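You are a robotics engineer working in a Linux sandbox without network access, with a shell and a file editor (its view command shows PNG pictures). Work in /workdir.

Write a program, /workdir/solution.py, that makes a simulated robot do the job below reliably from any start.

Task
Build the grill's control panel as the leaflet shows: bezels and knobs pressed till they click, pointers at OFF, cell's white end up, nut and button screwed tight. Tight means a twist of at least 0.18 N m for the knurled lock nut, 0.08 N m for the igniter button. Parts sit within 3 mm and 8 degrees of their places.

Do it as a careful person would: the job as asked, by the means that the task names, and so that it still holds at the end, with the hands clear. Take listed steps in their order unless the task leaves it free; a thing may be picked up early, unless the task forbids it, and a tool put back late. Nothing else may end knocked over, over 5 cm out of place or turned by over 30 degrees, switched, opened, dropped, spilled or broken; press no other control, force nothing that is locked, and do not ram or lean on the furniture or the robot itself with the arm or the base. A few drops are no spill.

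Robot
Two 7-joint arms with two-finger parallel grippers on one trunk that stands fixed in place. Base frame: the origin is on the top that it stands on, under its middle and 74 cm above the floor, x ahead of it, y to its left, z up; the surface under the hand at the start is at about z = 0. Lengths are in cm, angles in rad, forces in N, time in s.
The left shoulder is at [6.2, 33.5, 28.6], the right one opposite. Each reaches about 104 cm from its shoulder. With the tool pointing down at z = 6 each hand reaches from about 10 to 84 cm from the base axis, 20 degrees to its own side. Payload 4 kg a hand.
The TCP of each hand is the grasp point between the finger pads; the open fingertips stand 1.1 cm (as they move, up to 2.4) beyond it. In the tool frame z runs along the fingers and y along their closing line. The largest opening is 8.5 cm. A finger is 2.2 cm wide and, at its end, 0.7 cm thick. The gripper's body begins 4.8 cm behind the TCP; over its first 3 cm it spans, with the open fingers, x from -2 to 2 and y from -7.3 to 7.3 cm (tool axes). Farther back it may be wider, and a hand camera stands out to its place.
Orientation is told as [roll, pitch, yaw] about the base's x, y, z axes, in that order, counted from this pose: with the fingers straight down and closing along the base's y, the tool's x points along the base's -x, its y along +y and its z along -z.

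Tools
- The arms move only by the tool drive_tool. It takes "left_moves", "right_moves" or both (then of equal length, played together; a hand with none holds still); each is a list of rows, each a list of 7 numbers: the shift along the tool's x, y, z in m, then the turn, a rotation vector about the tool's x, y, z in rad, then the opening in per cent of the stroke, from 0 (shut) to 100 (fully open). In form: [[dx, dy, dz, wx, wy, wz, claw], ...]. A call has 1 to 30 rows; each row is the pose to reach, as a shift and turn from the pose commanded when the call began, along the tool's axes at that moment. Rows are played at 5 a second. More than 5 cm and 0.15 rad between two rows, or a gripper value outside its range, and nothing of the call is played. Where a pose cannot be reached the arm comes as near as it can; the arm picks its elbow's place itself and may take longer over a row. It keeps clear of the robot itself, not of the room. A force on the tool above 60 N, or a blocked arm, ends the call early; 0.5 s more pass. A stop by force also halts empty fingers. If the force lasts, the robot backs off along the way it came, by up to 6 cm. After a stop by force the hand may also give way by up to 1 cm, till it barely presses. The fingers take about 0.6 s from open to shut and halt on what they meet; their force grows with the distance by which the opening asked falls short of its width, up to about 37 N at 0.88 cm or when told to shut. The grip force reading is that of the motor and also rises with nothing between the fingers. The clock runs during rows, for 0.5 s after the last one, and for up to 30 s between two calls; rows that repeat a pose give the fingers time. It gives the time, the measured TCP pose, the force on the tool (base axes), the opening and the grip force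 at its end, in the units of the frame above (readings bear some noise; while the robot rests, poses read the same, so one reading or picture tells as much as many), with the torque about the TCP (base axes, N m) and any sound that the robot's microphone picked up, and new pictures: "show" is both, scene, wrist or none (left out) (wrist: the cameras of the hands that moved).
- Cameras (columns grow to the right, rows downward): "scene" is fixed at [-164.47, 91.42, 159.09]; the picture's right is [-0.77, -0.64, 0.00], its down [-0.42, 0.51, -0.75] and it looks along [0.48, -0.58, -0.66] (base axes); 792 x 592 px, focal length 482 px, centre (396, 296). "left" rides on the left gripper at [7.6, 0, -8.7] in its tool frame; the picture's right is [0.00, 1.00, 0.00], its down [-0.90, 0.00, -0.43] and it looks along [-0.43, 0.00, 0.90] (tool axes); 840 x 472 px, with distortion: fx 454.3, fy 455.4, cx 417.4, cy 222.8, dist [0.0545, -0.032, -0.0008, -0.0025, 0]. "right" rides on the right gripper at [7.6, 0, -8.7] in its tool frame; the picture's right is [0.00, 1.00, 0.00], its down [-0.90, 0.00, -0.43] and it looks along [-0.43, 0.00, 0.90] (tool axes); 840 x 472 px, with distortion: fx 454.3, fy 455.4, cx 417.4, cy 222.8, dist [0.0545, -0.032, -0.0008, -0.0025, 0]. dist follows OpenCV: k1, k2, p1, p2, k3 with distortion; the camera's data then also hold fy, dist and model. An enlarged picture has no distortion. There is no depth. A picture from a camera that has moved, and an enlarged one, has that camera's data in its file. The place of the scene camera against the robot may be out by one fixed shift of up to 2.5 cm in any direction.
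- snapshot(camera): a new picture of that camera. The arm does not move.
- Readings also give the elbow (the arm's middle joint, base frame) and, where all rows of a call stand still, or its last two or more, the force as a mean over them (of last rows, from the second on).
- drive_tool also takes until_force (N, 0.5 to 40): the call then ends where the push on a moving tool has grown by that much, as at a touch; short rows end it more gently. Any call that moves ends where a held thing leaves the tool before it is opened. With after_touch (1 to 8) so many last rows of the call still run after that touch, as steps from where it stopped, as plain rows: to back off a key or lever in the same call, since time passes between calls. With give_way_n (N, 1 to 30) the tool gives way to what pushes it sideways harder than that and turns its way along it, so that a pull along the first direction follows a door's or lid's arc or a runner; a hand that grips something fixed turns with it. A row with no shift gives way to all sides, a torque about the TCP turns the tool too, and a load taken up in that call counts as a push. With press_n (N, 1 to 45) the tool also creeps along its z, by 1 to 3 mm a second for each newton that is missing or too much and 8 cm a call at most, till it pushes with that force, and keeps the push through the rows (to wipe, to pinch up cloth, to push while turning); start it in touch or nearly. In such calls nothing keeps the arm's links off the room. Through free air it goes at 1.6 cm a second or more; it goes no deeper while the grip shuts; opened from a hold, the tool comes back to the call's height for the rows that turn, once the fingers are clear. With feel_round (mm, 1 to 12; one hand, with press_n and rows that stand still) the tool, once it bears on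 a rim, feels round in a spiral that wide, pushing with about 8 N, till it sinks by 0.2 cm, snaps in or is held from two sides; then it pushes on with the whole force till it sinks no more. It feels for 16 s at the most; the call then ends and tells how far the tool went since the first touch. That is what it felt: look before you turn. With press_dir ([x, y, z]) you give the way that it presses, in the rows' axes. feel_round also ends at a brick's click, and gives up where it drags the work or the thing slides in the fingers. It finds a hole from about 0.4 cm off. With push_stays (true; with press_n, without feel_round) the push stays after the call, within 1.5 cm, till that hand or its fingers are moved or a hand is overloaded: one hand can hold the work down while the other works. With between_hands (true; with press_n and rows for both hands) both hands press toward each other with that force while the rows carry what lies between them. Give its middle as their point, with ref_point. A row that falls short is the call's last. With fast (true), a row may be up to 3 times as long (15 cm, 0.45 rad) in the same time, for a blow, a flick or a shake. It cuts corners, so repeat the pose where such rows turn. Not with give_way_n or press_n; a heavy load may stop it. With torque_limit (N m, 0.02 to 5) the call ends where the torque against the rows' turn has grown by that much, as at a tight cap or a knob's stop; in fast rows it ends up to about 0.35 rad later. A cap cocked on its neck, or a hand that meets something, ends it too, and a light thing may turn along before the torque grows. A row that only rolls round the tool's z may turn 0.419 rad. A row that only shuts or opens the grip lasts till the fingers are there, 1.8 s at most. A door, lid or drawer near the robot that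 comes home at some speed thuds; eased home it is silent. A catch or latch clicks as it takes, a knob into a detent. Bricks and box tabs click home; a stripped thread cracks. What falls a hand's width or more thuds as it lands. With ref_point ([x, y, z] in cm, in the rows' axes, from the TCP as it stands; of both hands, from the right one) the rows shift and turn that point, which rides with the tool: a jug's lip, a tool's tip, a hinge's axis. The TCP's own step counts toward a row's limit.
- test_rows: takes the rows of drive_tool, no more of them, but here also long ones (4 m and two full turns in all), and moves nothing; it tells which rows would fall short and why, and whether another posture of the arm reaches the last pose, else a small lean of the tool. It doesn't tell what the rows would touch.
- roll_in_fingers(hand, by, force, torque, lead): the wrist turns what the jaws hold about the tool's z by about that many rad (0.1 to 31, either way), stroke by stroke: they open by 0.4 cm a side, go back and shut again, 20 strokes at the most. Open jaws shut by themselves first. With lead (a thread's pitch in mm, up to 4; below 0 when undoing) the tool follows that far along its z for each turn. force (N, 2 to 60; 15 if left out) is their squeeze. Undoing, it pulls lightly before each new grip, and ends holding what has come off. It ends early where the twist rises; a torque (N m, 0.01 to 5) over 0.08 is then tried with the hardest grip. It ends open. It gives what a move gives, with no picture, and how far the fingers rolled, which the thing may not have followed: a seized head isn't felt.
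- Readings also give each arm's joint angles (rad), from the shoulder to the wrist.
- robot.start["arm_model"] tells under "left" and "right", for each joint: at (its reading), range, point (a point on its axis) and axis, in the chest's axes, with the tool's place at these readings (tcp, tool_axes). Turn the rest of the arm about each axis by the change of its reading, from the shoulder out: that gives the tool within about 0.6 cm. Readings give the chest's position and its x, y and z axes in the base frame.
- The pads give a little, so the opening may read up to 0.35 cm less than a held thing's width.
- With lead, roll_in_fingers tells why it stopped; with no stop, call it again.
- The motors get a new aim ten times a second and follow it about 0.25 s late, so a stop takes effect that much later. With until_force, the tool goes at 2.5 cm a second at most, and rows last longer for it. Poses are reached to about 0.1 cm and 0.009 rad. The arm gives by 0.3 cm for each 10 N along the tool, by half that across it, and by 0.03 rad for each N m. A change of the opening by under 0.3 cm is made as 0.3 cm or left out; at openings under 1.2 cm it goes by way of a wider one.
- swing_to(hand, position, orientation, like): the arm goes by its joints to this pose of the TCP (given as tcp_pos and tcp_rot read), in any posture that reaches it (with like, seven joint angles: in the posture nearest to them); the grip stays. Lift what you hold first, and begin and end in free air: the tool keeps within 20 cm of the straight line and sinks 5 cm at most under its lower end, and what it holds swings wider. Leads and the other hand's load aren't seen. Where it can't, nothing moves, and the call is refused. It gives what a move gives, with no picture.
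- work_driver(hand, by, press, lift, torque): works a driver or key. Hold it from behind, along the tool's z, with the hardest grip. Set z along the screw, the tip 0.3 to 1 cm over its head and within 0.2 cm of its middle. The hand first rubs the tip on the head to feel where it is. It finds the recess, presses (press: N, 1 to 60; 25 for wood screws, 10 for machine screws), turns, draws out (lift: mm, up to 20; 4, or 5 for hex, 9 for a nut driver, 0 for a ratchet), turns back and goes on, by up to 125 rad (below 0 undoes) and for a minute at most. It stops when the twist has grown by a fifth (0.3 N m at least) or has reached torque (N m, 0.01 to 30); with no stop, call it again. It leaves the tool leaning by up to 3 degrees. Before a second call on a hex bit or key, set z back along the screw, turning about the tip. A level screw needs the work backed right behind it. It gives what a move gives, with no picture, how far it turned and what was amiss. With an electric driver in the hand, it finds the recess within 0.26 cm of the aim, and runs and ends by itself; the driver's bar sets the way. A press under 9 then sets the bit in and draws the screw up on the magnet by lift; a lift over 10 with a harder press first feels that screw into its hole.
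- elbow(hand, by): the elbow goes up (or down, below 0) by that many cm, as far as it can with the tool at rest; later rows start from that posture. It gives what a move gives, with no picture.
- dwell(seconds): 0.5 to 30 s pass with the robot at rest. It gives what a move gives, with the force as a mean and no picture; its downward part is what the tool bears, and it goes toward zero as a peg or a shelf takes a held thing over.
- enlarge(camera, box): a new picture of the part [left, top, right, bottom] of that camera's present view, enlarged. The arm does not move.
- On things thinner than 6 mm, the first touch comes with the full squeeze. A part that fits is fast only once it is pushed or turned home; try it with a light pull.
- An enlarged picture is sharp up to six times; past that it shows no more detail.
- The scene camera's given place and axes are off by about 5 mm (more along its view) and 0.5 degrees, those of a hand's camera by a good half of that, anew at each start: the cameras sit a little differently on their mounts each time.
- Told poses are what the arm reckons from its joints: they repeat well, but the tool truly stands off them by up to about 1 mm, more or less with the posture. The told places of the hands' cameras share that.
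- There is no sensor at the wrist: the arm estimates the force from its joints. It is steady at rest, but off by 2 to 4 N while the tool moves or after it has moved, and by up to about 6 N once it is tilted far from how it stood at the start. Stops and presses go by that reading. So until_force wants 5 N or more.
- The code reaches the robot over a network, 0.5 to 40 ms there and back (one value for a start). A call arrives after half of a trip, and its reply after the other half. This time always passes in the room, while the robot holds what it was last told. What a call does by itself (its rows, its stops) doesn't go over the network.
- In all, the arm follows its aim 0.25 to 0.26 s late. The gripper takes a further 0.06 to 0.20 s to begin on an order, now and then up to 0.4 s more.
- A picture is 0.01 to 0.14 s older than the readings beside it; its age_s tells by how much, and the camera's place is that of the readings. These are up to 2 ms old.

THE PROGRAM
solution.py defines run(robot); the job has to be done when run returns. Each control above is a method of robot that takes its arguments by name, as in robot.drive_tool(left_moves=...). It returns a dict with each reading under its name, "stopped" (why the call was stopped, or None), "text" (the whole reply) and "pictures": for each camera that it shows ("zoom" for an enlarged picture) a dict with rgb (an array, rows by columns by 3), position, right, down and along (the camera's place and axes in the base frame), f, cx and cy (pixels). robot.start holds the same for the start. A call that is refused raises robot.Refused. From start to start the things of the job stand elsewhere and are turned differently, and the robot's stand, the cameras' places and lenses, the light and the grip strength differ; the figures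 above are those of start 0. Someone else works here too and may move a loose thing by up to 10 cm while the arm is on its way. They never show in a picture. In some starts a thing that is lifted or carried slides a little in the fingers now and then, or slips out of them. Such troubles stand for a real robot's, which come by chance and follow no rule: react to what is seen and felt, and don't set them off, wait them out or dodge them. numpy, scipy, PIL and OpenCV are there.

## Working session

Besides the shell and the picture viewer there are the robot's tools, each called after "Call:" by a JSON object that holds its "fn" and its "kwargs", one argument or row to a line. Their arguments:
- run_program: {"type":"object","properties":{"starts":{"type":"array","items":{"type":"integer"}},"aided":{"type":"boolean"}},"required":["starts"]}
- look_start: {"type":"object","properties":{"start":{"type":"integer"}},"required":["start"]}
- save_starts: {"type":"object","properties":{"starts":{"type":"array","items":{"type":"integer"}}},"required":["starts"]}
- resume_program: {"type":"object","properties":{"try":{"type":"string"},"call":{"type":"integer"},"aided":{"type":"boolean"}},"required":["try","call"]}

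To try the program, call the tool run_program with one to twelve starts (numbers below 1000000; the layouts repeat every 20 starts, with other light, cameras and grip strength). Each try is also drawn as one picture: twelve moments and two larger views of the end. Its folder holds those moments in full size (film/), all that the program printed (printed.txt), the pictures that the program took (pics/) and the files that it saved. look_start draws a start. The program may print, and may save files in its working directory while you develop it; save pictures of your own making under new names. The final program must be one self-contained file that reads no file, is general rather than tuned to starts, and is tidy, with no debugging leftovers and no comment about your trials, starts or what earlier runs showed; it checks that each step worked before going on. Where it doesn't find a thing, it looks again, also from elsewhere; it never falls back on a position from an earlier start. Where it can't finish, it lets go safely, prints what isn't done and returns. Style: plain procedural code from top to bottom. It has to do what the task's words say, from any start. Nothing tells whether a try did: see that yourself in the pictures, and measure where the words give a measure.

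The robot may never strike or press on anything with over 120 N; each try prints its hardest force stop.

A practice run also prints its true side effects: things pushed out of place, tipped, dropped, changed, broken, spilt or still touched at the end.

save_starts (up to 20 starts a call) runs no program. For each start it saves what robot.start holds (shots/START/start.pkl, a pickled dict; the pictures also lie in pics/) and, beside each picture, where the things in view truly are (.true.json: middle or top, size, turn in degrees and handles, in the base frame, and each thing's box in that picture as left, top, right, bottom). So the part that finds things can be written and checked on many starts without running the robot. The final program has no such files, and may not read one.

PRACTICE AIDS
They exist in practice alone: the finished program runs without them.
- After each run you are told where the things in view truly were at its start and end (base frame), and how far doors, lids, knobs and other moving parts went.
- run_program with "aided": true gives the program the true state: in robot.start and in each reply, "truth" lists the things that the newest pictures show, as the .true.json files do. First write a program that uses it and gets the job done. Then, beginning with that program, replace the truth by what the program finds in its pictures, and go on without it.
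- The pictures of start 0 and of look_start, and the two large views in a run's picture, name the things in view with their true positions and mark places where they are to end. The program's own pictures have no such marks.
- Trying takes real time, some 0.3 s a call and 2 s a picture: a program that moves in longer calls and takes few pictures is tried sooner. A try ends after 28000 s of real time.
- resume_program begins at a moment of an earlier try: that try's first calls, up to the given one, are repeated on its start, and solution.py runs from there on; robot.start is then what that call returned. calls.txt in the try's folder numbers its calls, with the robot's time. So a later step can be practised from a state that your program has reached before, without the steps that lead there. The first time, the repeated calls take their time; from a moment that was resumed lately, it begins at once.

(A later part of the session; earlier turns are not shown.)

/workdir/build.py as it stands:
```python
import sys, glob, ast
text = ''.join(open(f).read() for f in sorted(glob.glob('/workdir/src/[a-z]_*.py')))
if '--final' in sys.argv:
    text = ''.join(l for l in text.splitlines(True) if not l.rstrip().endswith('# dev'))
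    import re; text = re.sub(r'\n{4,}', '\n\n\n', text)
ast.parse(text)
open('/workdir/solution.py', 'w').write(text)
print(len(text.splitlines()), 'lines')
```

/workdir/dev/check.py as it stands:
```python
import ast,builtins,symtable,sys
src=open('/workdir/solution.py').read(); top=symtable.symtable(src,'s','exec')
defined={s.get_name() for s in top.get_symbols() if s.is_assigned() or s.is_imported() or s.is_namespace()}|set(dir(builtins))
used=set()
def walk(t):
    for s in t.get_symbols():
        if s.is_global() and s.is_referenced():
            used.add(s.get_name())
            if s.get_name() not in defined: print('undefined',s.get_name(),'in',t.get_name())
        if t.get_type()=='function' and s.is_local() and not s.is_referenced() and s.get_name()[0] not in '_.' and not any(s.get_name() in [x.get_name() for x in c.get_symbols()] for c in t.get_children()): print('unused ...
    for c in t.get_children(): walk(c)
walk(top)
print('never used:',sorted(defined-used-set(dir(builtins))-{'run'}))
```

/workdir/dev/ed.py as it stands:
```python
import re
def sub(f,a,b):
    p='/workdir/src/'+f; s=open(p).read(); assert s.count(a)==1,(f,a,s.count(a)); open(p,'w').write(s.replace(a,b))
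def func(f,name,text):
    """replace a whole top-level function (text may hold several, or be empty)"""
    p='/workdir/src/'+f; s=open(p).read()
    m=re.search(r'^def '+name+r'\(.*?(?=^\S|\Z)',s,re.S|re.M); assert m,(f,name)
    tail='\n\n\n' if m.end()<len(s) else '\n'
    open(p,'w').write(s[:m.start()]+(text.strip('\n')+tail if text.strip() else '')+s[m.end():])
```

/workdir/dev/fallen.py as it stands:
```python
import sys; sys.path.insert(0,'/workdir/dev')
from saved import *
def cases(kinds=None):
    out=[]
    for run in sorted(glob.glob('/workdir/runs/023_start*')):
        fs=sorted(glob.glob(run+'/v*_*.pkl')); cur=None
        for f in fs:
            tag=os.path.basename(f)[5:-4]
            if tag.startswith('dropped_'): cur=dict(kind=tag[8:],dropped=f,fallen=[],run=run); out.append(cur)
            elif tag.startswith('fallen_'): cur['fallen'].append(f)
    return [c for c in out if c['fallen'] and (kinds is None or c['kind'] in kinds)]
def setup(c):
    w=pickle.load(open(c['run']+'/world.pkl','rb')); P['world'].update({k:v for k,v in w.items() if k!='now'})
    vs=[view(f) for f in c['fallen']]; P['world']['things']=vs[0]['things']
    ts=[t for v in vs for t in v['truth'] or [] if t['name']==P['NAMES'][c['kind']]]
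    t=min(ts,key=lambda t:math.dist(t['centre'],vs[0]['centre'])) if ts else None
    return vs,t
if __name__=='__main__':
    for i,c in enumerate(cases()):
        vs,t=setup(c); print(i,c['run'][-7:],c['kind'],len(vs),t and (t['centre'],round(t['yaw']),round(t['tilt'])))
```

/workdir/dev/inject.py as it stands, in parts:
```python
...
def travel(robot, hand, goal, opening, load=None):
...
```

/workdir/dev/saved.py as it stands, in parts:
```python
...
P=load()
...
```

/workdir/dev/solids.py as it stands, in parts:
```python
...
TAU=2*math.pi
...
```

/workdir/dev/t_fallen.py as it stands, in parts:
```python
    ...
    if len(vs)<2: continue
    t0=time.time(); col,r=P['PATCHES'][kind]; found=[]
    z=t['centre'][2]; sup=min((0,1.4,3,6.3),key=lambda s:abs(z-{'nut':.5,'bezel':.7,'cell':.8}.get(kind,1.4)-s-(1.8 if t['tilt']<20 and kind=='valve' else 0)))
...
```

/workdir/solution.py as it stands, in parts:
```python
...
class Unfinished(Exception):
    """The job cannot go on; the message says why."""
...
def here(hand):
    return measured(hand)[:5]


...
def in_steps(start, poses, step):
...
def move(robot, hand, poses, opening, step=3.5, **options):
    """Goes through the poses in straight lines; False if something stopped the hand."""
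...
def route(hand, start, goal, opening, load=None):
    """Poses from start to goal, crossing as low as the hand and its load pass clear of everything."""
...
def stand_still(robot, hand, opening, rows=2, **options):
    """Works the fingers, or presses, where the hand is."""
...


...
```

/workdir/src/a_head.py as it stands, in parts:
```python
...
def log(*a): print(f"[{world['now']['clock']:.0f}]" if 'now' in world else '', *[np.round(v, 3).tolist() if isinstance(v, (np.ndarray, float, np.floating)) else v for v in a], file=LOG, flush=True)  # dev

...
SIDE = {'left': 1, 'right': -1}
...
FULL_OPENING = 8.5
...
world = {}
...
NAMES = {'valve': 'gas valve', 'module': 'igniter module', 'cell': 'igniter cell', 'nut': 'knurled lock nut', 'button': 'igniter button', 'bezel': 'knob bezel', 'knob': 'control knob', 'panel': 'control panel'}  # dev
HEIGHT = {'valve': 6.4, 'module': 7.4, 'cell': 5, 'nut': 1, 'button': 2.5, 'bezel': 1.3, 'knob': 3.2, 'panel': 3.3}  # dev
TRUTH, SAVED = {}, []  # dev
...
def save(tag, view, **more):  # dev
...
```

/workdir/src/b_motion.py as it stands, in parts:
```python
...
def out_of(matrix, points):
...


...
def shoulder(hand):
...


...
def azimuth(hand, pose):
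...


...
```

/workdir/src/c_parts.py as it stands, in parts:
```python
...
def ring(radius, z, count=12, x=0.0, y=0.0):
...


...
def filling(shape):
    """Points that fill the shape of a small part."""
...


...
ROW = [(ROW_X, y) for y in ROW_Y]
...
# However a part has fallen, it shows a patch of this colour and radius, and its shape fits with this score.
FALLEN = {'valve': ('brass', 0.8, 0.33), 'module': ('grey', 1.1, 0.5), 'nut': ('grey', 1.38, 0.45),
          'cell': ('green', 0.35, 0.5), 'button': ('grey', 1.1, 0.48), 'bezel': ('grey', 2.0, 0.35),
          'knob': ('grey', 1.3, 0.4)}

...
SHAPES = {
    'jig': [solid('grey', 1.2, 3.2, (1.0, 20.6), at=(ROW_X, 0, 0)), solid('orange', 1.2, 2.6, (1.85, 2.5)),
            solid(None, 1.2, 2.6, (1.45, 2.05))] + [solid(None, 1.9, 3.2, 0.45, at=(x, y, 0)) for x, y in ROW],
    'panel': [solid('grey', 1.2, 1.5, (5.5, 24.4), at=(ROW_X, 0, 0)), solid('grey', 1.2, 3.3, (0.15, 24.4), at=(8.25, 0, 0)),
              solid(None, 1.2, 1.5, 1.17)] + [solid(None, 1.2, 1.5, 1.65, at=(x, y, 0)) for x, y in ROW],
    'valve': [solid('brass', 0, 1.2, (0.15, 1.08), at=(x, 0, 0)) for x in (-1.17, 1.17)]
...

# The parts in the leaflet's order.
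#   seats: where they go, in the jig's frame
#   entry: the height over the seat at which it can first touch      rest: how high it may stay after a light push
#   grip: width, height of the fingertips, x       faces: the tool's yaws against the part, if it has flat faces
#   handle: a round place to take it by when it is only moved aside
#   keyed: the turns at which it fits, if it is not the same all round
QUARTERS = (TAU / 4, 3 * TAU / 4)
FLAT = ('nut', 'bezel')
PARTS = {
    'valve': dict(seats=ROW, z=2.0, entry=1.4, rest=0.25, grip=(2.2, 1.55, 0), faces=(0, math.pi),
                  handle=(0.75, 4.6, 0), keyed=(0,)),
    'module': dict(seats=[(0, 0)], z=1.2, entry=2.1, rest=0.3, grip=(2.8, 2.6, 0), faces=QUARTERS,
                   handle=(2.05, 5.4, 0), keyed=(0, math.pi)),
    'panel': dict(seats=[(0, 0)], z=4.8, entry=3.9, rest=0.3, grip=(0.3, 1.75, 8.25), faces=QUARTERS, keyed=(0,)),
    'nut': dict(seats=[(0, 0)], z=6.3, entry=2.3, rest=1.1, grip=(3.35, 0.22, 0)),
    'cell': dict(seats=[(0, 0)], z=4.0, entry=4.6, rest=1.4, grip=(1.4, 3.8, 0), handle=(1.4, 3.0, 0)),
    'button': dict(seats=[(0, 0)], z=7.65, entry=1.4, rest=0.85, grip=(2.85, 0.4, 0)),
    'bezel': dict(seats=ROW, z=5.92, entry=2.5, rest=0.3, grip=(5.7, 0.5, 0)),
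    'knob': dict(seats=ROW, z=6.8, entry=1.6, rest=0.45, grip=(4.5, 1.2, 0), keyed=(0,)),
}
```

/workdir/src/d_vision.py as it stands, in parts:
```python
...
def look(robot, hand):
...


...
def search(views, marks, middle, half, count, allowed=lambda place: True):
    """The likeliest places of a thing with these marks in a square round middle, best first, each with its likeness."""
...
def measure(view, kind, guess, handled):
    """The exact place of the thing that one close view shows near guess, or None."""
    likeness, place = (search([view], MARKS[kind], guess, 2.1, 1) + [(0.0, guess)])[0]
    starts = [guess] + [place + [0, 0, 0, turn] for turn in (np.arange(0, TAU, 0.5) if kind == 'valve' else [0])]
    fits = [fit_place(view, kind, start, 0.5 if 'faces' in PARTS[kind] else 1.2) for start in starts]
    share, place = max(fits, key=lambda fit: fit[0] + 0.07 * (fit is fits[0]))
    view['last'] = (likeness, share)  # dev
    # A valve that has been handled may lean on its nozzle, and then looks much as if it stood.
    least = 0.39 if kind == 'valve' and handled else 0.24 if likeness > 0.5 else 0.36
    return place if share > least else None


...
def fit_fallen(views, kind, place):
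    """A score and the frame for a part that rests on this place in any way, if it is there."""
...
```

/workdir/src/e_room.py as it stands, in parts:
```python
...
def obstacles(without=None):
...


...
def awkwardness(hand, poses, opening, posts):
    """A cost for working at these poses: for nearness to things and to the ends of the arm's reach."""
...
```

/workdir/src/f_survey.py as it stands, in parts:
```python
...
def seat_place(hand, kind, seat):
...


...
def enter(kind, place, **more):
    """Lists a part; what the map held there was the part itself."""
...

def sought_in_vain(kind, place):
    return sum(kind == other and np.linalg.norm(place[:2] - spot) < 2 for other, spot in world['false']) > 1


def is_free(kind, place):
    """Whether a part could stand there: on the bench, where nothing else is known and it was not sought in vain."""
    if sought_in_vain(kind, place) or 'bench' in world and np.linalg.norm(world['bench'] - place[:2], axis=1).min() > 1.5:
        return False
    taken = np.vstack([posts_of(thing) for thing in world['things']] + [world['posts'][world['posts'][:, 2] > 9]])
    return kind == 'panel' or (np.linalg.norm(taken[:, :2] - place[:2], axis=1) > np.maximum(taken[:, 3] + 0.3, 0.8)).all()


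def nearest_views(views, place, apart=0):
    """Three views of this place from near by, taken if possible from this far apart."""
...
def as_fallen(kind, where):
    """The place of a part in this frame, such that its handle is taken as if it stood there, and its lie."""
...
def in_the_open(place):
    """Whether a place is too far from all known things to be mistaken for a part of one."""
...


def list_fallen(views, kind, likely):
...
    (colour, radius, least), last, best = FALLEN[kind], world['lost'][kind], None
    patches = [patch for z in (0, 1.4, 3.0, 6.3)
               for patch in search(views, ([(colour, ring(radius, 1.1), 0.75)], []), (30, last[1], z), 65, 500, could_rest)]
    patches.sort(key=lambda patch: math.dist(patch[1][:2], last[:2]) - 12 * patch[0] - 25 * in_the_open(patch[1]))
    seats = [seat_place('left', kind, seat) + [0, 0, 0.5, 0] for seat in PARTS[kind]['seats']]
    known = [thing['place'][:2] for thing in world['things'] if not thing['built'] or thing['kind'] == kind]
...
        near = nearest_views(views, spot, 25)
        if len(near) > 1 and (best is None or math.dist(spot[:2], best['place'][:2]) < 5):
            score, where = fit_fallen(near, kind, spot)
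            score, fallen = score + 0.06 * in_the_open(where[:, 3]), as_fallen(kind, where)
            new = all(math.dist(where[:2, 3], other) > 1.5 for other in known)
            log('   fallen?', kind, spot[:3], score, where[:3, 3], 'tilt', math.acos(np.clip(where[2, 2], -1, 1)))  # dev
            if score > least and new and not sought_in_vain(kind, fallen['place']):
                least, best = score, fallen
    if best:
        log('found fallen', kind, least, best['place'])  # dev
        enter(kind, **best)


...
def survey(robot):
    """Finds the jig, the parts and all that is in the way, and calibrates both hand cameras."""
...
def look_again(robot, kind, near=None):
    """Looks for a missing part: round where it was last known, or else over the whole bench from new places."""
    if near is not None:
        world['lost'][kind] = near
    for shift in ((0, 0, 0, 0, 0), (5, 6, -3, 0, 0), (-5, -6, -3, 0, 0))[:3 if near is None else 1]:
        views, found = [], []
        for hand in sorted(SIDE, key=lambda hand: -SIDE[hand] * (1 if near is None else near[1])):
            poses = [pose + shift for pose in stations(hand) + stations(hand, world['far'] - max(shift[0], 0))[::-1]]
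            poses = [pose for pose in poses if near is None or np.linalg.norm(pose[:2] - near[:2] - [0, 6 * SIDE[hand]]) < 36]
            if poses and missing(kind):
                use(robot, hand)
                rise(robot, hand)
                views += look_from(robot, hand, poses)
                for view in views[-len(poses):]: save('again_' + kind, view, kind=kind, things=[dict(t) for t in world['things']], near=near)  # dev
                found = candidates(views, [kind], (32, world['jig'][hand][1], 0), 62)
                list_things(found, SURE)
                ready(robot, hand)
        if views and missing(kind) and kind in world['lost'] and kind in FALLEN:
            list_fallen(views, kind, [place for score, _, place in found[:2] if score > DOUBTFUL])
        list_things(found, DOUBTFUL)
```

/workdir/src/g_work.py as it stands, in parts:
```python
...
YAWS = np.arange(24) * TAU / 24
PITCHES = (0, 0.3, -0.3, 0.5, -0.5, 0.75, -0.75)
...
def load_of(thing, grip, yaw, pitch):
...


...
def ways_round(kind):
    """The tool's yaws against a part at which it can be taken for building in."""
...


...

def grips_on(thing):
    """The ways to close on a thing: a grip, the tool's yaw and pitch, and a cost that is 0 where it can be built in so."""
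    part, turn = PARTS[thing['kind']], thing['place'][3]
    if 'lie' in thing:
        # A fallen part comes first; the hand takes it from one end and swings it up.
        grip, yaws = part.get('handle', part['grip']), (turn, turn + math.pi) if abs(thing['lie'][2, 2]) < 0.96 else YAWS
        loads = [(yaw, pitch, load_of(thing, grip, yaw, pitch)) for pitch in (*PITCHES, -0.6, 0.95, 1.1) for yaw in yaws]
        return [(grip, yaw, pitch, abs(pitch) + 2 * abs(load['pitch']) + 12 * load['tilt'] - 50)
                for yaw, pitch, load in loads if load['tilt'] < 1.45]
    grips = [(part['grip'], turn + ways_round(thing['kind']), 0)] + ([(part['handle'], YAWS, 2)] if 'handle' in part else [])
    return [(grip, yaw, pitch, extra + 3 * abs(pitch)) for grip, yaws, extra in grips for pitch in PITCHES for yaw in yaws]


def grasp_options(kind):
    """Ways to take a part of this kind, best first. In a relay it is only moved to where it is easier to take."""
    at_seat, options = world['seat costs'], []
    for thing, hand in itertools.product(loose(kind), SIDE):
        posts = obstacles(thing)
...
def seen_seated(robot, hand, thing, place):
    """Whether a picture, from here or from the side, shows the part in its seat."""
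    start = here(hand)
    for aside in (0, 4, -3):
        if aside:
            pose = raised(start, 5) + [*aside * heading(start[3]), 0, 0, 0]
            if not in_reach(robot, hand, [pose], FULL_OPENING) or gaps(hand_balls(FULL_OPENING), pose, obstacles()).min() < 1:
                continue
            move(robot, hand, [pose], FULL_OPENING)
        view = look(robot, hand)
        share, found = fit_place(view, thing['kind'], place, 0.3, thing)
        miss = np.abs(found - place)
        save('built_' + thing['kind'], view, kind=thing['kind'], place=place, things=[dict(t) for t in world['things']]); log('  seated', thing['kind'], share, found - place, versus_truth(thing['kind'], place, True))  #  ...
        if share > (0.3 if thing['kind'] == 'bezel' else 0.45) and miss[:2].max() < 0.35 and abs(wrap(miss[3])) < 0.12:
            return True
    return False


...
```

View /tmp/lean.png

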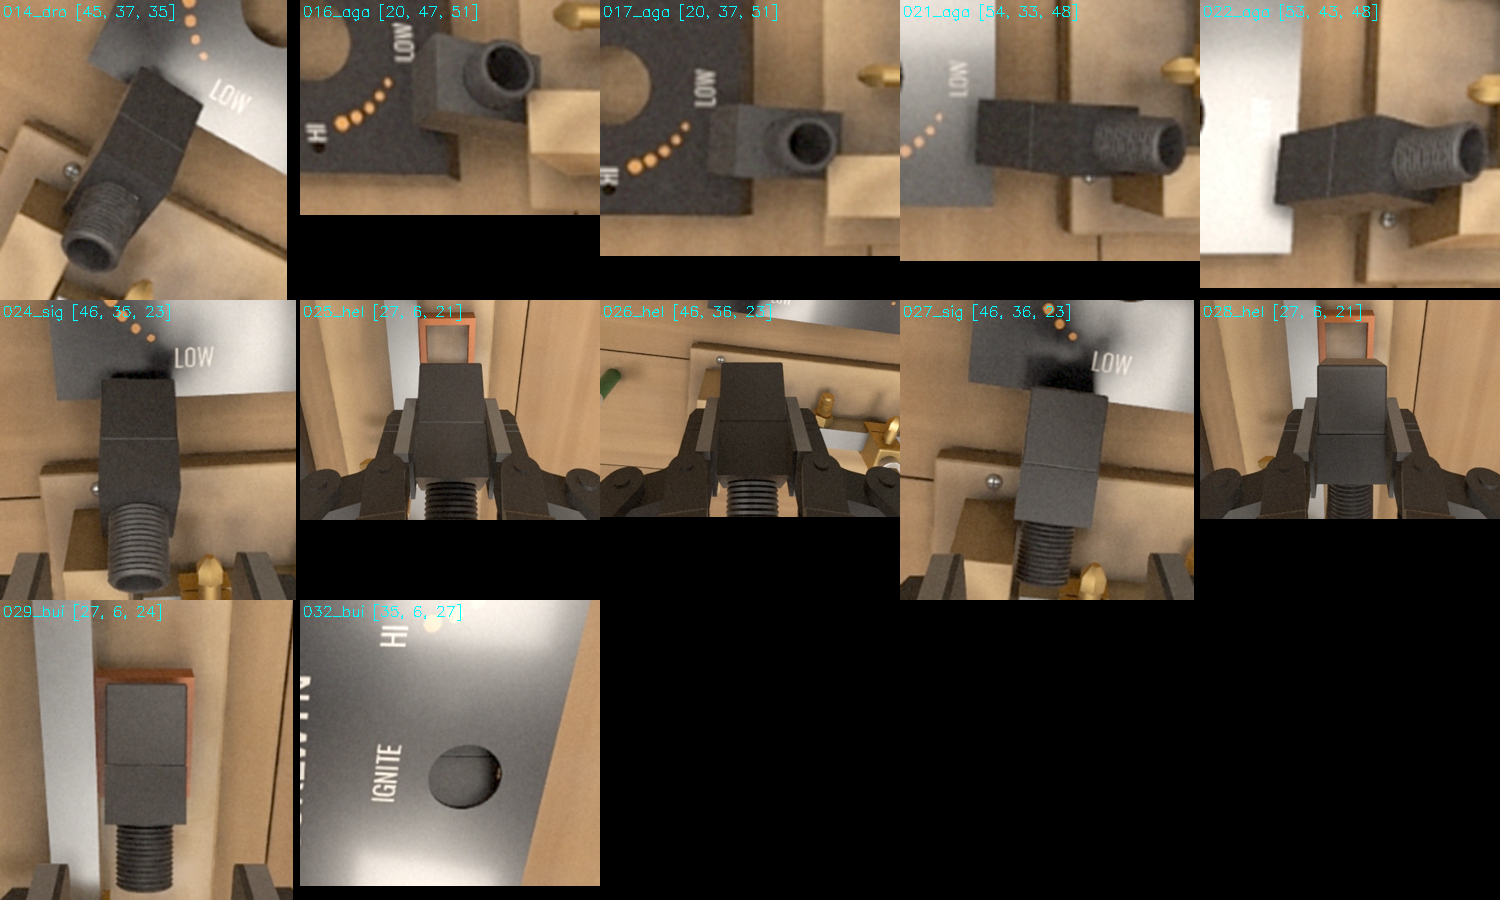

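```bash
cd /workdir; cat > dev/shares.py <<'EOF'
import glob,re,sys,collections,numpy as np
S=collections.defaultdict(list)
for f in sorted(sum((glob.glob(f'/workdir/runs/{r}_start*/log.txt') for r in sys.argv[1:]),[])):
    run=f.split('/')[-2]; kind=None
    for l in open(f):
        w=l.split()
        if len(w)<3: continue
        if w[1]=='choose': kind=w[2]
        tag=run[:3]+'/'+run[9:]+'@'+w[0][1:-1]
        if w[1]=='sight' and w[2]!='fallen':
            m=re.findall(r'\[([-\d.]+), ([-\d.]+)\]',l)
            if m: S['sight',kind].append((float(m[0][1]),tag))
        if w[1]=='sight' and w[2]=='fallen': S['sightfallen',kind].append((float(w[3]),tag))
        if w[1]=='held':
            m=re.findall(r'\[([-\d.]+), ([-\d.]+)\]',l); S['held',kind].append((max(map(float,m[0])),tag))
        if w[1]=='seated': S['seated',kind].append((float(w[3]),tag))
for k in sorted(S):
    v=sorted(x for x in S[k] if not x[1].startswith(('025/60','026/60')) ); print(*k,len(v),'med',v[len(v)//2][0] if v else '',' '.join(f'{a:.2f}:{b}' for a,b in v[:5]))
EOF
python3 dev/shares.py 021 022 024 025 026; for r in 71 72 67; do grep -A28 DROPPED runs/026_start$r/log.txt | cut -c1-170 | grep -v "  grip\|truth"|head -26; echo; done
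```

```text
held bezel 121 med 0.609 0.25:024/4@1393 0.47:024/4@1422 0.53:024/4@1446 0.53:024/4@1456 0.55:022/50@792
held button 26 med 0.747 0.68:026/67@841 0.69:025/64@769 0.69:025/63@636 0.69:021/2@708 0.70:026/72@875
held cell 31 med 0.789 0.73:026/72@844 0.73:022/34@688 0.73:021/1@637 0.74:021/9@678 0.74:025/66@683
held knob 130 med 0.741 0.48:021/8@1230 0.50:021/8@1183 0.58:022/51@950 0.61:022/37@1373 0.66:026/68@1238
held module 37 med 0.804 0.49:026/71@483 0.62:026/72@584 0.72:022/47@491 0.73:025/62@406 0.73:021/1@421
held nut 30 med 0.734 0.66:022/50@488 0.66:022/47@634 0.67:026/67@664 0.67:025/64@550 0.67:021/9@539
held panel 26 med 0.885 0.70:021/1@466 0.78:026/71@588 0.80:022/51@413 0.80:024/4@775 0.81:024/10@510
held valve 182 med 0.741 0.24:021/9@326 0.27:024/8@229 0.28:024/8@700 0.29:022/49@333 0.30:024/8@479
seated bezel 100 med 0.448 0.35:025/65@965 0.35:026/69@875 0.35:022/50@804 0.36:022/50@836 0.37:021/1@825
seated button 25 med 0.635 0.47:022/37@860 0.53:024/4@1307 0.53:022/51@724 0.54:021/2@819 0.55:022/50@763
seated cell 26 med 0.758 0.62:021/2@648 0.65:022/49@674 0.68:022/50@640 0.68:021/8@671 0.69:022/37@732
seated knob 100 med 0.597 0.45:022/49@1590 0.49:021/9@1168 0.49:022/49@1540 0.50:022/49@1643 0.51:021/8@1257
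seated module 26 med 0.816 0.71:022/49@458 0.72:025/65@486 0.73:026/69@464 0.75:026/71@553 0.76:025/64@485
seated nut 26 med 0.807 0.64:021/2@618 0.68:022/50@605 0.68:024/10@814 0.69:024/3@924 0.69:025/62@654
seated panel 26 med 0.777 0.59:026/68@432 0.61:022/37@568 0.62:024/4@786 0.63:021/2@484 0.64:026/70@501
seated valve 121 med 0.627 0.51:022/50@339 0.52:022/50@225 0.52:021/9@378 0.52:026/69@397 0.53:022/50@269
sight bezel 129 med 0.47 0.06:022/47@1091 0.07:025/64@962 0.07:026/68@1098 0.12:022/37@1032 0.15:025/64@1076
sight button 30 med 0.761 0.16:021/2@675 0.68:026/67@827 0.70:022/47@791 0.71:026/69@691 0.71:022/50@646
sight cell 32 med 0.791 0.68:021/8@645 0.69:026/72@830 0.70:021/1@621 0.74:021/9@664 0.75:025/61@688
sight knob 137 med 0.688 0.00:021/1@1146 0.00:021/9@1088 0.00:021/9@1111 0.00:021/9@1117 0.18:021/9@1107
sight module 37 med 0.811 0.61:021/9@390 0.69:022/47@480 0.71:026/69@411 0.73:025/65@457 0.74:022/49@398
sight nut 34 med 0.766 0.07:025/65@567 0.13:021/8@504 0.57:026/72@693 0.62:022/50@475 0.62:025/64@536
sight panel 26 med 0.58 0.45:022/49@462 0.46:022/34@452 0.48:024/4@752 0.52:026/72@642 0.53:021/2@450
sight valve 188 med 0.565 0.43:022/47@391 0.43:021/9@199 0.44:025/62@199 0.46:022/47@435 0.47:022/45@192
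sightfallen module 10 med 0.26 0.11:024/8@2106 0.16:024/8@1641 0.20:024/8@1750 0.21:024/8@1505 0.22:024/8@1992
sightfallen nut 2 med 0.786 0.78:024/10@651 0.79:024/4@914
sightfallen valve 5 med 0.443 0.42:024/4@298 0.43:024/6@415 0.44:024/4@416 0.50:024/8@656 0.67:024/3@445
[356]   DROPPED module [19.31, 19.99, 14.03, 4.236, 0.004]
[422]    fallen? module [13.23, 28.955, 0.0] 0.681 [10.428, 27.986, 1.34] tilt 1.65
[422]    fallen? module [14.843, 30.719, 0.0] 0.467 [16.86, 31.898, 2.4] tilt 1.448
[422] found fallen module 0.681 [15.669, 31.625, -5.2, 0.607]
[464] choose module (0, 0) left at [15.669, 31.625, -5.2, 0.607] yaw 3.749 pitch -0.6 w 2.05 cost -40.851 relay end [52.514, 40.514, 7.073, 3.927, 1.05]
[469]   sight fallen 0.49 [-0.449, -0.215, -0.036] []
[483]    posture left [52.56, 40.55, 16.07, 3.923, 1.047] [1.215, 1.091, 1.316, 2.377, 0.311, -0.232, -1.564]
[483]   held [1.07, 0.003, 0.736] -0.29 0.0 [0.378, 0.495]
[489]   put down [-0.043, 0.006, 0.676, -0.003, 0.002]
[501] choose module (0, 0) left at [54.011, 42.011, 0.0, 7.044] yaw 8.615 pitch 0 w 2.8 cost 0.0  end [27.214, 8.927, 6.237, 1.57, 0.0]
[505]   sight module [54.955, 43.109, 0.0, -2.63] [0.993, 0.782] 
[518] choose module (0, 0) left at [54.955, 43.109, 0.0, -2.63] yaw -1.059 pitch 0 w 2.8 cost 0.0  end [27.214, 8.927, 6.237, 1.57, 0.0]
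[522]   sight module [54.974, 43.04, 0.0, -2.638] [0.994, 0.779] 
[540]   held [-0.097, -0.04, -0.006] -0.0 0.001 [0.791, 0.835]
[544]   lowered [-0.023, -0.035, 1.386, -0.007, -0.007] [-0.3, 2.5, 2.2]
[546]   pressed {} [-0.033, -0.035, 1.376, -0.007, -0.004] [-1.3, 3.4, 8.8] 
[546]   held [-0.009, -0.055, -0.008] -0.001 0.0 [0.765, 0.809]
[551]   pressed {'feel_round': 4} [-0.063, 0.145, -0.004, 0.003, -0.009] [-0.8, 1.6, 0.1] : it sank and bears again, or is held from two sides; the comm
[553]   seated module 0.747 [-0.028, 0.108, 0.0, 0.001] 
[557] choose panel (0, 0) left at [42.381, 8.814, 0.0, 0.002] yaw 1.573 pitch 0 w 0.3 cost 3.089  end [35.464, 8.916, 9.05, 1.57, 0.0]
[566]   sight panel [42.529, 8.854, 0.0, -0.003] [1.0, 0.566] 
[588]   held [-0.094, 0.003, 0.023] 0.0 -0.001 [0.692, 0.78]
[597]   lowered [-0.027, 0.035, -0.003, 0.0, 0.003] [1.1, 1.4, -2.0]
[600]   seated panel 0.776 [-0.004, 0.04, -0.0, 0.001] 
[610] choose nut (0, 0) left at [54.741, 32.794, 0.0, 0.0] yaw 5.236 pitch 0 w 3.35 cost 1.63  end [27.214, 8.927, 8.906, 4.188, 0.0]

[458]   DROPPED module [10.66, 13.65, 12.48, 5.438, 0.002]
[530]    fallen? module [12.128, 12.229, 0.0] 0.669 [11.602, 12.931, 2.308] tilt 1.597
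[530]    fallen? module [13.612, 10.223, 0.0] 0.668 [11.603, 12.931, 2.307] tilt 1.597
[530]    fallen? module [15.1, 9.1, 0.0] 0.677 [11.602, 12.932, 2.301] tilt 1.597
[530] found fallen module 0.677 [15.919, 8.21, -4.265, -0.83]
[566] choose module (0, 0) right at [15.919, 8.21, -4.265, -0.83] yaw -0.83 pitch 0.75 w 2.05 cost -40.197 relay end [46.939, -30.894, 7.873, 5.236, -0.65]
[571]   sight fallen 0.69 [0.069, 0.008, -0.025] []
[584]   held [0.116, 0.06, 0.002] 0.0 0.0 [0.563, 0.62]
[591]   put down [-0.012, -0.026, 0.086, -0.003, -0.008]
[603] choose module (0, 0) right at [46.992, -30.986, 0.0, 6.81] yaw 8.381 pitch 0 w 2.8 cost 0.302  end [22.096, 4.011, 6.237, 4.715, 0.0]
[606]   sight module [47.317, -31.567, 0.0, 0.457] [0.999, 0.827] 
[623]   held [0.007, 0.018, -0.001] 0.0 -0.0 [0.772, 0.797]
[630]   lowered [-0.048, 0.018, 1.411, 0.006, -0.006] [-2.1, -2.5, 0.8]
[632]   pressed {} [-0.028, 0.008, 1.391, 0.002, 0.002] [-1.4, -2.9, 9.2] 
[632]   held [-0.009, 0.011, -0.006] -0.0 0.0 [0.821, 0.755]
[636]   pressed {'feel_round': 4} [-0.088, -0.052, 0.021, -0.012, -0.0] [-2.0, -0.2, 1.5] ): it sank and bears again, or is held from two sides; the com
[638]   seated module 0.794 [-0.011, -0.04, 0.0, -0.009] 
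[638] choose panel (0, 0) right at [37.2, 1.464, 0.0, -0.014] yaw 4.698 pitch 0 w 0.3 cost 0.603  end [30.346, 4.035, 9.05, 4.715, 0.0]
[642]   sight panel [37.144, 1.542, -0.0, -0.015] [1.0, 0.515] 
[664]   held [-0.072, 0.032, 0.04] 0.0 0.0 [0.86, 0.954]
[674]   lowered [0.036, 0.012, -0.01, -0.003, 0.002] [-2.3, 0.3, -1.2]
[676]   seated panel 0.837 [-0.059, 0.054, -0.0, 0.0] 
[690] choose nut (0, 0) left at [56.141, 35.708, 0.0, 0.0] yaw 2.356 pitch 0 w 3.35 cost 1.758  end [22.114, 3.98, 8.906, 1.309, 0.0]
[693]   sight nut [56.158, 35.792, -0.0, 0.0] [1.0, 0.572] 

[316]   DROPPED valve [24.95, 22.42, 15.07, 5.113, 0.005]
[357] found valve 1.354 [21.682, 27.978, 0.0, 5.04] 
[376] choose valve (2.9, -8.5) right at [21.682, 27.978, 0.0, 5.04] yaw 5.04 pitch 0 w 2.2 cost 4.589  end [30.077, -14.444, 6.027, 6.285, 0.0]
[382]   sight valve [22.139, 27.862, -0.0, -1.313] [0.992, 0.576] 
[398]   held [-0.035, 0.046, -0.002] -0.0 0.0 [0.86, 0.888]
[406]   lowered [-0.005, 0.02, -0.018, 0.001, 0.005] [-0.8, 0.4, 0.6]
[408]   seated valve 0.698 [-0.036, 0.048, -0.0, 0.002] 
[424] choose valve (2.9, -18.5) left at [19.669, 41.44, 0.0, 3.171] yaw 2.094 pitch -0.75 w 0.75 cost 15.795 relay end [16.514, 10.109, 7.185, 2.094, -0.75]
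[428]   sight valve [19.731, 41.527, 0.0, -3.014] [0.982, 0.519] 
[442]   held [-0.023, -0.032, 0.001] 0.0 -0.0 [0.583, 0.54]
[449]   put down [-0.05, -0.022, -0.061, 0.002, -0.004]
[467] choose valve (2.9, -18.5) right at [16.003, 10.995, 0.0, 3.177] yaw 6.318 pitch 0 w 2.2 cost 7.772  end [30.097, -24.444, 6.027, 3.144, 0.0]
[473]   sight valve [15.896, 11.09, 0.0, -3.062] [0.989, 0.572] 
[491]   held [0.126, -0.041, 0.012] 0.0 0.001 [0.736, 0.729]
[499]   lowered [0.012, -0.065, -0.002, 0.0, -0.002] [1.0, -0.4, 0.9]
[501]   seated valve 0.571 [0.012, -0.016, 0.0, -0.001] 
[515] choose module (0, 0) left at [63.079, 18.936, 0.0, 4.172] yaw 4.974 pitch -0.3 w 2.05 cost 8.242 relay end [53.781, 27.38, 8.099, 5.236, -0.3]
[519]   sight module [63.017, 18.847, -0.0, -2.136] [0.857, 0.74] 
[531]   held [-0.115, -0.097, 0.004] 0.001 -0.001 [0.829, 0.83]
[538]   put down [0.02, -0.02, 0.061, -0.002, 0.001]
[548] choose module (0, 0) left at [53.989, 27.019, 0.0, 4.435] yaw 9.147 pitch 0 w 2.8 cost 0.0  end [27.105, -6.003, 6.237, 1.572, 0.0]
[552]   sight module [54.004, 27.161, 0.0, -1.861] [0.995, 0.849] 
[566]   held [0.037, -0.067, -0.005] -0.0 0.001 [0.749, 0.822]
```

```bash
cd /workdir; cat dev/inject.py; python3 - <<'EOF'
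import sys; sys.path.insert(0,'/workdir/dev')
from fallen import *
c=cases()[4]; vs,t=setup(c)
print([np.round(v['tool'],1).tolist() for v in vs],t['centre'])
EOF
sed -i "s/col,r=P\['PATCHES'\]\[kind\]/col,r=P['FALLEN'][kind][:2]/" dev/t_fallen.py; (OMP_NUM_THREADS=1 OPENBLAS_NUM_THREADS=1 nohup python3 dev/t_fallen.py /tmp/fallen.png close > /tmp/fallen_close.txt 2>&1 &)
```

```text
# ---- experiment: open the fingers in mid carry, once for each entry
START = int(os.getcwd().split('start')[1]); RNG = np.random.default_rng(START + 100)
DROPS = {0: ['valve', 'module', 'cell', 'knob'], 1: ['valve', 'nut', 'button', 'bezel', 'knob'], 2: ['valve', 'valve', 'module', 'bezel', 'button']}[START % 3]
plain_travel, plain_fill = travel, fill
def fill(robot, kind, seat):
    world['drop now'] = kind in DROPS and (len(PARTS[kind]['seats']) == 1 or PARTS[kind]['seats'].index(seat) in ((START % 4, (START + 2) % 4)[:DROPS.count(kind)]))
    plain_fill(robot, kind, seat)
def travel(robot, hand, goal, opening, load=None):
    if not (load and world['drop now']): return plain_travel(robot, hand, goal, opening, load)
    world['drop now'] = False
    steps = in_steps(here(hand), route(hand, here(hand), goal, 0, load), 3.5)
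    k = int(RNG.integers(len(steps) + 1))
    if k: move(robot, hand, steps[:k], 0)
    stand_still(robot, hand, load['width'] + 0.6); stand_still(robot, hand, 0)
    log('INJECTED', load['thing']['kind'], here(hand), k, len(steps))
    return False
[[37.0, 44.8, 30.0, 2.4, 0.0, -0.0], [37.1, 44.8, 12.4, 2.4, -0.0, -0.0], [37.0, 44.8, 12.4, 4.0, -0.0, -0.0]] [37.1, 44.8, 1.4]
```

```bash
cd /workdir; python3 - <<'EOF'
import sys; sys.path.insert(0,'/workdir/dev')
from ed import *
p='/workdir/src/c_parts.py'; s=open(p).read()
s=s[:s.index("# The parts in the leaflet's order.")]+'''# The parts in the leaflet's order.
#   seats: where they go, in the jig's frame       share: how many of its edges show at least where it stands upright
#   entry: the height over the seat at which it can first touch       rest: how high it may stay after a light push
#   grip: width, height of the fingertips, x       faces: the tool's yaws against the part, if it has flat faces
#   handle: a round place to take it by when it is only moved aside       sides: its width between faces, by axis
#   keyed: the turns at which it fits, if it is not the same all round
QUARTERS = (TAU / 4, 3 * TAU / 4)
FLAT = ('nut', 'bezel')
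PARTS = {
    'valve': dict(seats=ROW, z=2.0, share=0.41, entry=1.4, rest=0.25, grip=(2.2, 1.55, 0), faces=(0, math.pi),
                  handle=(0.75, 4.6, 0), sides={1: 2.2}, keyed=(0,)),
    'module': dict(seats=[(0, 0)], z=1.2, share=0.56, entry=2.1, rest=0.3, grip=(2.8, 2.6, 0), faces=QUARTERS,
                   handle=(2.05, 5.4, 0), sides={0: 2.8, 1: 4.0}, keyed=(0, math.pi)),
    'panel': dict(seats=[(0, 0)], z=4.8, share=0.42, entry=3.9, rest=0.3, grip=(0.3, 1.75, 8.25), faces=QUARTERS, keyed=(0,)),
    'nut': dict(seats=[(0, 0)], z=6.3, share=0.5, entry=2.3, rest=1.1, grip=(3.35, 0.22, 0)),
    'cell': dict(seats=[(0, 0)], z=4.0, share=0.53, entry=4.6, rest=1.4, grip=(1.4, 3.8, 0), handle=(1.4, 3.0, 0)),
    'button': dict(seats=[(0, 0)], z=7.65, share=0.45, entry=1.4, rest=0.85, grip=(2.85, 0.4, 0)),
    'bezel': dict(seats=ROW, z=5.92, share=0.3, entry=2.5, rest=0.3, grip=(5.7, 0.5, 0)),
    'knob': dict(seats=ROW, z=6.8, share=0.38, entry=1.6, rest=0.45, grip=(4.5, 1.2, 0), keyed=(0,)),
}
'''
open(p,'w').write(s)
sub('d_vision.py','''    # A valve that has been handled may lean on its nozzle, and then looks much as if it stood.
    least = 0.39 if kind == 'valve' and handled else 0.24 if likeness > 0.5 else 0.36
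''','''    # A part that has been handled may lean, and then looks much as if it stood.
    least = PARTS[kind]['share'] if handled else 0.24 if likeness > 0.5 else 0.36
''')
sub('g_work.py',"if share > (0.3 if thing['kind'] == 'bezel' else 0.45) and","if share > PARTS[thing['kind']]['share'] and")
func('f_survey.py','sought_in_vain','''
def sought_in_vain(kind, place):
    """How often such a part has been thought to be here, and was not."""
    return sum(kind == other and np.linalg.norm(place[:2] - spot) < 2 for other, spot in world['false'])
''')
sub('f_survey.py',"    if sought_in_vain(kind, place) or 'bench'","    if sought_in_vain(kind, place) > 1 or 'bench'")
func('f_survey.py','list_fallen','''
def close_views(robot, spot):
    """Pictures of a spot from close above it, from three sides as far as the better placed hand gets there."""
    hand = min(SIDE, key=lambda hand: abs(math.dist(spot[:2], shoulder(hand)[:2]) - 40) + 8 * (hand != world['working']))
    views = []
    for turn in azimuth(hand, [*spot[:3], 0, 0]) + np.array([1, 3, 5]) * TAU / 6:
        poses = [np.array([*spot[:2], z, turn, 0]) for z in (spot[2] + 18, 27, 32)]
        poses = [pose for pose in poses if awkwardness(hand, [pose], FULL_OPENING, obstacles()) < 10]
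        if poses and travel(robot, hand, poses[0], FULL_OPENING):
            views.append(look(robot, hand))
    return views


def list_fallen(robot, views, kind, likely):
    """Lists a lost part that lies at a likely place, on the bench, the jig or the panel, or sits loosely in its seat."""
    (colour, radius, least), last, best, examined = FALLEN[kind], world['lost'][kind], None, []
    patches = [patch for z in (0, 1.4, 3.0, 6.3)
               for patch in search(views, ([(colour, ring(radius, 1.1), 0.75)], []), (30, last[1], z), 65, 500, could_rest)]
    patches.sort(key=lambda patch: math.dist(patch[1][:2], last[:2]) - 12 * patch[0] - 25 * in_the_open(patch[1]))
    seats = [seat_place('left', kind, seat) + [0, 0, 0.5, 0] for seat in PARTS[kind]['seats']]
    known = [thing['place'][:2] for thing in world['things'] if not thing['built'] or thing['kind'] == kind]
    for spot in likely + [place for _, place in patches[:18]] + [seat for seat in seats if math.dist(seat[:2], last[:2]) < 3]:
        if best is not None and math.dist(spot[:2], out_of(best, filling(SHAPES[kind])).mean(0)[:2]) > 4:
            continue
        if all(math.dist(spot[:2], other[:2]) > 4 for other in examined):
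            count = len(views)  # dev
            views, examined = views + close_views(robot, spot), examined + [spot]
            for view in views[count:]: save('close_' + kind, view, kind=kind, things=[dict(t) for t in world['things']], spot=spot)  # dev
        near = nearest_views(views, spot, 20)
        if len(near) > 1:
            score, where = fit_fallen(near, kind, spot)
            score += 0.06 * in_the_open(where[:, 3])
            new = all(math.dist(where[:2, 3], other) > 1.5 for other in known)
            log('   fallen?', kind, spot[:3], score, where[:3, 3], 'tilt', math.acos(np.clip(where[2, 2], -1, 1)), [round(v['tool'][2]) for v in near])  # dev
            if score > least and new and sought_in_vain(kind, as_fallen(kind, where)['place']) < 4:
                least, best = score, where
    if best is not None:
        log('found fallen', kind, least, out_of(best, np.array([[1.2 * (kind == 'valve'), 0, HEIGHT[kind] / 2]]))[0], [(t['centre'], t['tilt']) for t in TRUTH.values() if t['name'] == NAMES[kind] and math.dist(t['centre'][:2], best[:2, 3]) < 6][-1:])  # dev
        enter(kind, **as_fallen(kind, best))
''')
sub('f_survey.py',"list_fallen(views, kind, [place","list_fallen(robot, views, kind, [place")
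func('g_work.py','grips_on','''
def grips_on(thing):
    """The ways to close on a thing: a grip, the tool's yaw and pitch, and a cost that is 0 where it can be built in so."""
    part, turn = PARTS[thing['kind']], thing['place'][3]
    if 'lie' in thing:
        # A fallen part comes first; the hand takes it from one end, by two upright faces if it can, and swings it up.
        lie, tipped = thing['lie'], abs(thing['lie'][2, 2]) < 0.96
        x, _, z = out_of(lie, np.array([[0, 0, part['grip'][1] + 1]]))[0]
        grips = [((width, z - 1, x), -52) for axis, width in part.get('sides', {}).items() if tipped and abs(lie[1, axis]) > 0.97]
        ways = itertools.product(grips + [(part.get('handle', part['grip']), -50)], (turn, turn + math.pi) if tipped else YAWS,
                                 (*PITCHES, -0.6, 0.95, 1.1))
        loads = [(grip, yaw, pitch, extra, load_of(thing, grip, yaw, pitch)) for (grip, extra), yaw, pitch in ways]
        return [(grip, yaw, pitch, extra + abs(pitch) + 2 * abs(load['pitch']) + 12 * load['tilt'])
                for grip, yaw, pitch, extra, load in loads if load['tilt'] < 1.45]
    grips = [(part['grip'], turn + ways_round(thing['kind']), 0)] + ([(part['handle'], YAWS, 2)] if 'handle' in part else [])
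    return [(grip, yaw, pitch, extra + 3 * abs(pitch)) for grip, yaws, extra in grips for pitch in PITCHES for yaw in yaws]
''')
EOF
python3 build.py; python3 dev/check.py | grep -v ^unused
cat > dev/t_false.py <<'EOF'
"""fit_fallen at colour patches in the close calibration views, where no such part lies"""
import sys,time; sys.path.insert(0,'/workdir/dev')
from sv import *
W=P['world']
for run in sys.argv[1].split(','):
    V,T=survey(run); P['log']=lambda *a:None; import os; os.chdir('/tmp'); W.pop('bench',0); P['take_stock'](V)
    F=[f for f in sorted(glob.glob(f'/workdir/runs/{run}/pics/*.json')) if not f.split('/')[-1].startswith('000')][:32]
    C=[v for v in map(pic_view,F) if v['tool'][2]<21]
    for hand in P['SIDE']:
        vs=[v for v in C if v['hand']==hand and v['tool'][2]>16]; c=vs[0]['tool'][:2]
        for kind in sys.argv[2:]:
            col,r,least=P['FALLEN'][kind]
            ps=[p for z in (0,1.4,3.0) for p in P['search'](vs,([(col,P['ring'](r,1.1),0.75)],[]),(*c,z),9,2,P['could_rest'])]
            out=[]
            for l,spot in ps[:4]:
                near=P['nearest_views'](vs,spot,20)
                if len(near)>1: s,w=P['fit_fallen'](near,kind,spot); out.append((round(float(s),2),(w[:3,3]-[*W['jig'][hand][:2],0]).round().tolist()))
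            print(run,hand,kind,sorted(out)[::-1],flush=True)
EOF
OMP_NUM_THREADS=1 OPENBLAS_NUM_THREADS=1 timeout 560 python3 dev/t_false.py 026_start60,026_start71 module bezel; cat /tmp/fallen_close.txt | cut -c1-120
```

```text
1643 lines
never used: ['json', 'os', 'time']
026_start60 left module [(0.33, [13.0, -22.0, 4.0]), (0.27, [12.0, -11.0, 4.0]), (0.21, [3.0, -6.0, 10.0])]
026_start60 left bezel [(0.16, [2.0, -6.0, 2.0]), (0.15, [3.0, -6.0, 2.0]), (0.11, [11.0, -16.0, 1.0])]
026_start60 right module [(0.35, [13.0, -12.0, 3.0]), (0.34, [13.0, -12.0, 2.0]), (0.3, [13.0, -10.0, 3.0])]
026_start60 right bezel [(0.17, [13.0, -21.0, 1.0]), (0.14, [1.0, -1.0, 1.0]), (0.13, [4.0, -7.0, 2.0])]
026_start71 left module [(0.27, [3.0, -4.0, 4.0]), (0.25, [13.0, -6.0, 3.0]), (0.25, [3.0, -4.0, 4.0]), (0.24, [3.0, -8.0, 4.0])]
026_start71 left bezel [(0.16, [14.0, -11.0, 1.0]), (0.12, [4.0, -7.0, 2.0]), (0.1, [3.0, -6.0, 1.0])]
026_start71 right module [(0.28, [14.0, -1.0, 3.0]), (0.25, [3.0, 2.0, 5.0]), (0.24, [12.0, -10.0, 7.0]), (0.22, [3.0, -7.0, 5.0])]
026_start71 right bezel [(0.17, [1.0, -0.0, 2.0]), (0.16, [14.0, -14.0, 1.0]), (0.15, [14.0, -7.0, 1.0]), (0.11, [4.0, -1.0, 2.0])]
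0 valve base 11 like 0.35 sup 1.4 score 0.51 err [-0. -0.  0.] tilt 90 90 15s 
1 valve base 11 like 0.51 sup 0 score 0.51 err [ 0.1 -0.   0.1] tilt 89 90 20s 
2 valve base 11 like 0.73 sup 1.4 score 0.50 err [-0.1 -0.  -0.1] tilt 108 106 23s 
3 valve base 11 like 0.53 sup 0 score 0.47 err [0.1 0.  0. ] tilt 90 90 25s 
4 module base 11 like 0.93 sup 0 score 0.35 err [0.2 0.3 1. ] tilt 110 90 18s BAD
6 cell base 11 like 1.00 sup 0 score 0.71 err [-0.   0.1  0. ] tilt 91 90 5s 
7 button base 11 like 0.96 sup 0 score 0.59 err [-0.1  0.1 -0.1] tilt 180 180 6s 
8 valve base 11 like 1.00 sup 0 score 0.51 err [-0. -0.  0.] tilt 92 90 26s 
9 valve base 11 like 0.54 sup 1.4 score 0.38 err [-0.  -0.  -0.1] tilt 89 90 28s 
11 valve base 11 like 0.73 sup 0 score 0.46 err [-0. -0.  0.] tilt 0 0 29s 
12 module base 11 like 1.00 sup 0 score 0.71 err [-0.1  0.   0.1] tilt 90 90 22s 
13 cell base 11 like 1.00 sup 6.3 score 0.80 err [ 0.  -0.1 -0. ] tilt 90 90 6s 
14 button base 11 like 0.34 sup 0 score 0.57 err [ 0.  -0.1 -0.1] tilt 1 0 7s 
15 bezel base 11 like 1.00 sup 6.3 score 0.38 err [ 0.1 -0.  -0. ] tilt 16 14 4s 
16 bezel base 11 like 1.00 sup 0 score 0.37 err [-0.  -0.  -0.1] tilt 12 14 5s 
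17 valve base 11 like 0.63 sup 0 score 0.38 err [ 0.   0.1 -0.2] tilt 91 90 28s 
18 valve base 11 like 0.64 sup 1.4 score 0.46 err [-0.  0. -0.] tilt 89 90 26s 
19 valve base 11 like 0.51 sup 0 score 0.33 err [0.1 0.  0.2] tilt 91 90 26s 
20 valve base 11 like 0.84 sup 0 score 0.50 err [ 0. -0.  0.] tilt 90 90 26s 
22 nut base 11 like 1.00 sup 0 score 0.67 err [ 0.   0.  -0.1] tilt 4 0 2s 
23 cell base 11 like 1.00 sup 0 score 0.69 err [ 0.1 -0.  -0. ] tilt 89 90 5s 
24 button base 11 like 0.77 sup 0 score 0.49 err [ 0. -0. -0.] tilt 127 127 6s 
25 valve base 11 like 0.53 sup 1.4 score 0.37 err [-0. -0. -0.] tilt 90 90 24s 
26 valve base 11 like 1.00 sup 1.4 score 0.28 err [0.9 0.  0.4] tilt 95 92 25s BAD
27 valve base 11 like 0.70 sup 0 score 0.47 err [-0.  -0.1 -0.1] tilt 81 84 20s 
28 valve base 11 like 0.58 sup 1.4 score 0.58 err [-0.  0. -0.] tilt 91 90 16s 
29 module base 11 like 0.89 sup 3 score 0.68 err [-0.  0.  0.] tilt 79 79 11s 
30 nut base 11 like 1.00 sup 6.3 score 0.72 err [ 0. -0. -0.] tilt 3 4 1s 
31 bezel base 11 like 1.00 sup 6.3 score 0.50 err [ 0.  -0.  -0.1] tilt 15 4 2s 
32 bezel base 11 like 1.00 sup 0 score 0.39 err [ 0.   0.  -0.1] tilt 4 0 2s 
33 bezel base 11 like 1.00 sup 0 score 0.40 err [-0.   0.  -0.1] tilt 5 0 2s 
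34 bezel base 11 like 1.00 sup 0 score 0.41 err [-0.  -0.  -0.1] tilt 6 0 2s 
35 knob base 11 like 0.99 sup 1.4 score 0.59 err [-0.1 -0.  -0. ] tilt 24 24 5s 
37 knob base 11 like 1.00 sup 6.3 score 0.45 err [0.1 0.2 0.8] tilt 167 4 4s BAD
38 knob base 11 like 0.98 sup 0 score 0.47 err [ 0.  -0.  -0.1] tilt 1 0 5s 
39 valve base 11 like 1.00 sup 3 score 0.56 err [ 0.1 -0.1  0.1] tilt 91 90 16s 
```

```bash
cd /workdir; pkill -f t_fallen; tail -12 /tmp/fallen_close.txt | cut -c1-110; python3 - <<'EOF'
import sys; sys.path.insert(0,'/workdir/dev')
from ed import *
sub('c_parts.py','''FALLEN = {'valve': ('brass', 0.8, 0.33), 'module': ('grey', 1.1, 0.5), 'nut': ('grey', 1.38, 0.45),
          'cell': ('green', 0.35, 0.5), 'button': ('grey', 1.1, 0.48), 'bezel': ('grey', 2.0, 0.35),
          'knob': ('grey', 1.3, 0.4)}''','''FALLEN = {'valve': ('brass', 0.8, 0.32), 'module': ('grey', 1.1, 0.46), 'nut': ('grey', 1.38, 0.45),
          'cell': ('green', 0.35, 0.45), 'button': ('grey', 1.1, 0.45), 'bezel': ('grey', 2.0, 0.31),
          'knob': ('grey', 1.3, 0.39)}''')
EOF
cat > dev/inject2.py <<'EOF'


# ---- experiment: open the fingers in mid carry for some of the first parts, and end after the panel
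START = int(os.getcwd().split('start')[1]); RNG = np.random.default_rng(START + SEED)
plain_travel, plain_fill = travel, fill
def fill(robot, kind, seat):
    if kind == 'nut': raise Unfinished('end of the experiment')
    world['drop now'] = kind in DROPS and (kind != 'valve' or PARTS[kind]['seats'].index(seat) in ((START % 4, (START + 2) % 4)[:DROPS.count(kind)]))
    plain_fill(robot, kind, seat)
def travel(robot, hand, goal, opening, load=None):
    if not (load and world['drop now']): return plain_travel(robot, hand, goal, opening, load)
    world['drop now'] = False
    steps = in_steps(here(hand), route(hand, here(hand), goal, 0, load), 3.5)
    k = int(RNG.integers(len(steps) + 1))
    if k: move(robot, hand, steps[:k], 0)
    stand_still(robot, hand, load['width'] + 0.6); stand_still(robot, hand, 0)
    log('INJECTED', load['thing']['kind'], here(hand), k, len(steps))
    return False
EOF
python3 build.py; (echo "SEED, DROPS = 200, ['valve', 'valve', 'module', 'panel']"; cat dev/inject2.py) >> solution.py
```

```text
29 module base 11 like 0.89 sup 3 score 0.68 err [-0.  0.  0.] tilt 79 79 11s 
30 nut base 11 like 1.00 sup 6.3 score 0.72 err [ 0. -0. -0.] tilt 3 4 1s 
31 bezel base 11 like 1.00 sup 6.3 score 0.50 err [ 0.  -0.  -0.1] tilt 15 4 2s 
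32 bezel base 11 like 1.00 sup 0 score 0.39 err [ 0.   0.  -0.1] tilt 4 0 2s 
33 bezel base 11 like 1.00 sup 0 score 0.40 err [-0.   0.  -0.1] tilt 5 0 2s 
34 bezel base 11 like 1.00 sup 0 score 0.41 err [-0.  -0.  -0.1] tilt 6 0 2s 
35 knob base 11 like 0.99 sup 1.4 score 0.59 err [-0.1 -0.  -0. ] tilt 24 24 5s 
37 knob base 11 like 1.00 sup 6.3 score 0.45 err [0.1 0.2 0.8] tilt 167 4 4s BAD
38 knob base 11 like 0.98 sup 0 score 0.47 err [ 0.  -0.  -0.1] tilt 1 0 5s 
39 valve base 11 like 1.00 sup 3 score 0.56 err [ 0.1 -0.1  0.1] tilt 91 90 16s 
40 valve base 11 like 0.63 sup 3 score 0.43 err [ 0.   0.  -0.2] tilt 0 0 16s 
41 valve base 11 like 0.47 sup 0 score 0.18 err [1.2 0.6 1.5] tilt 32 77 16s BAD
1643 lines
```

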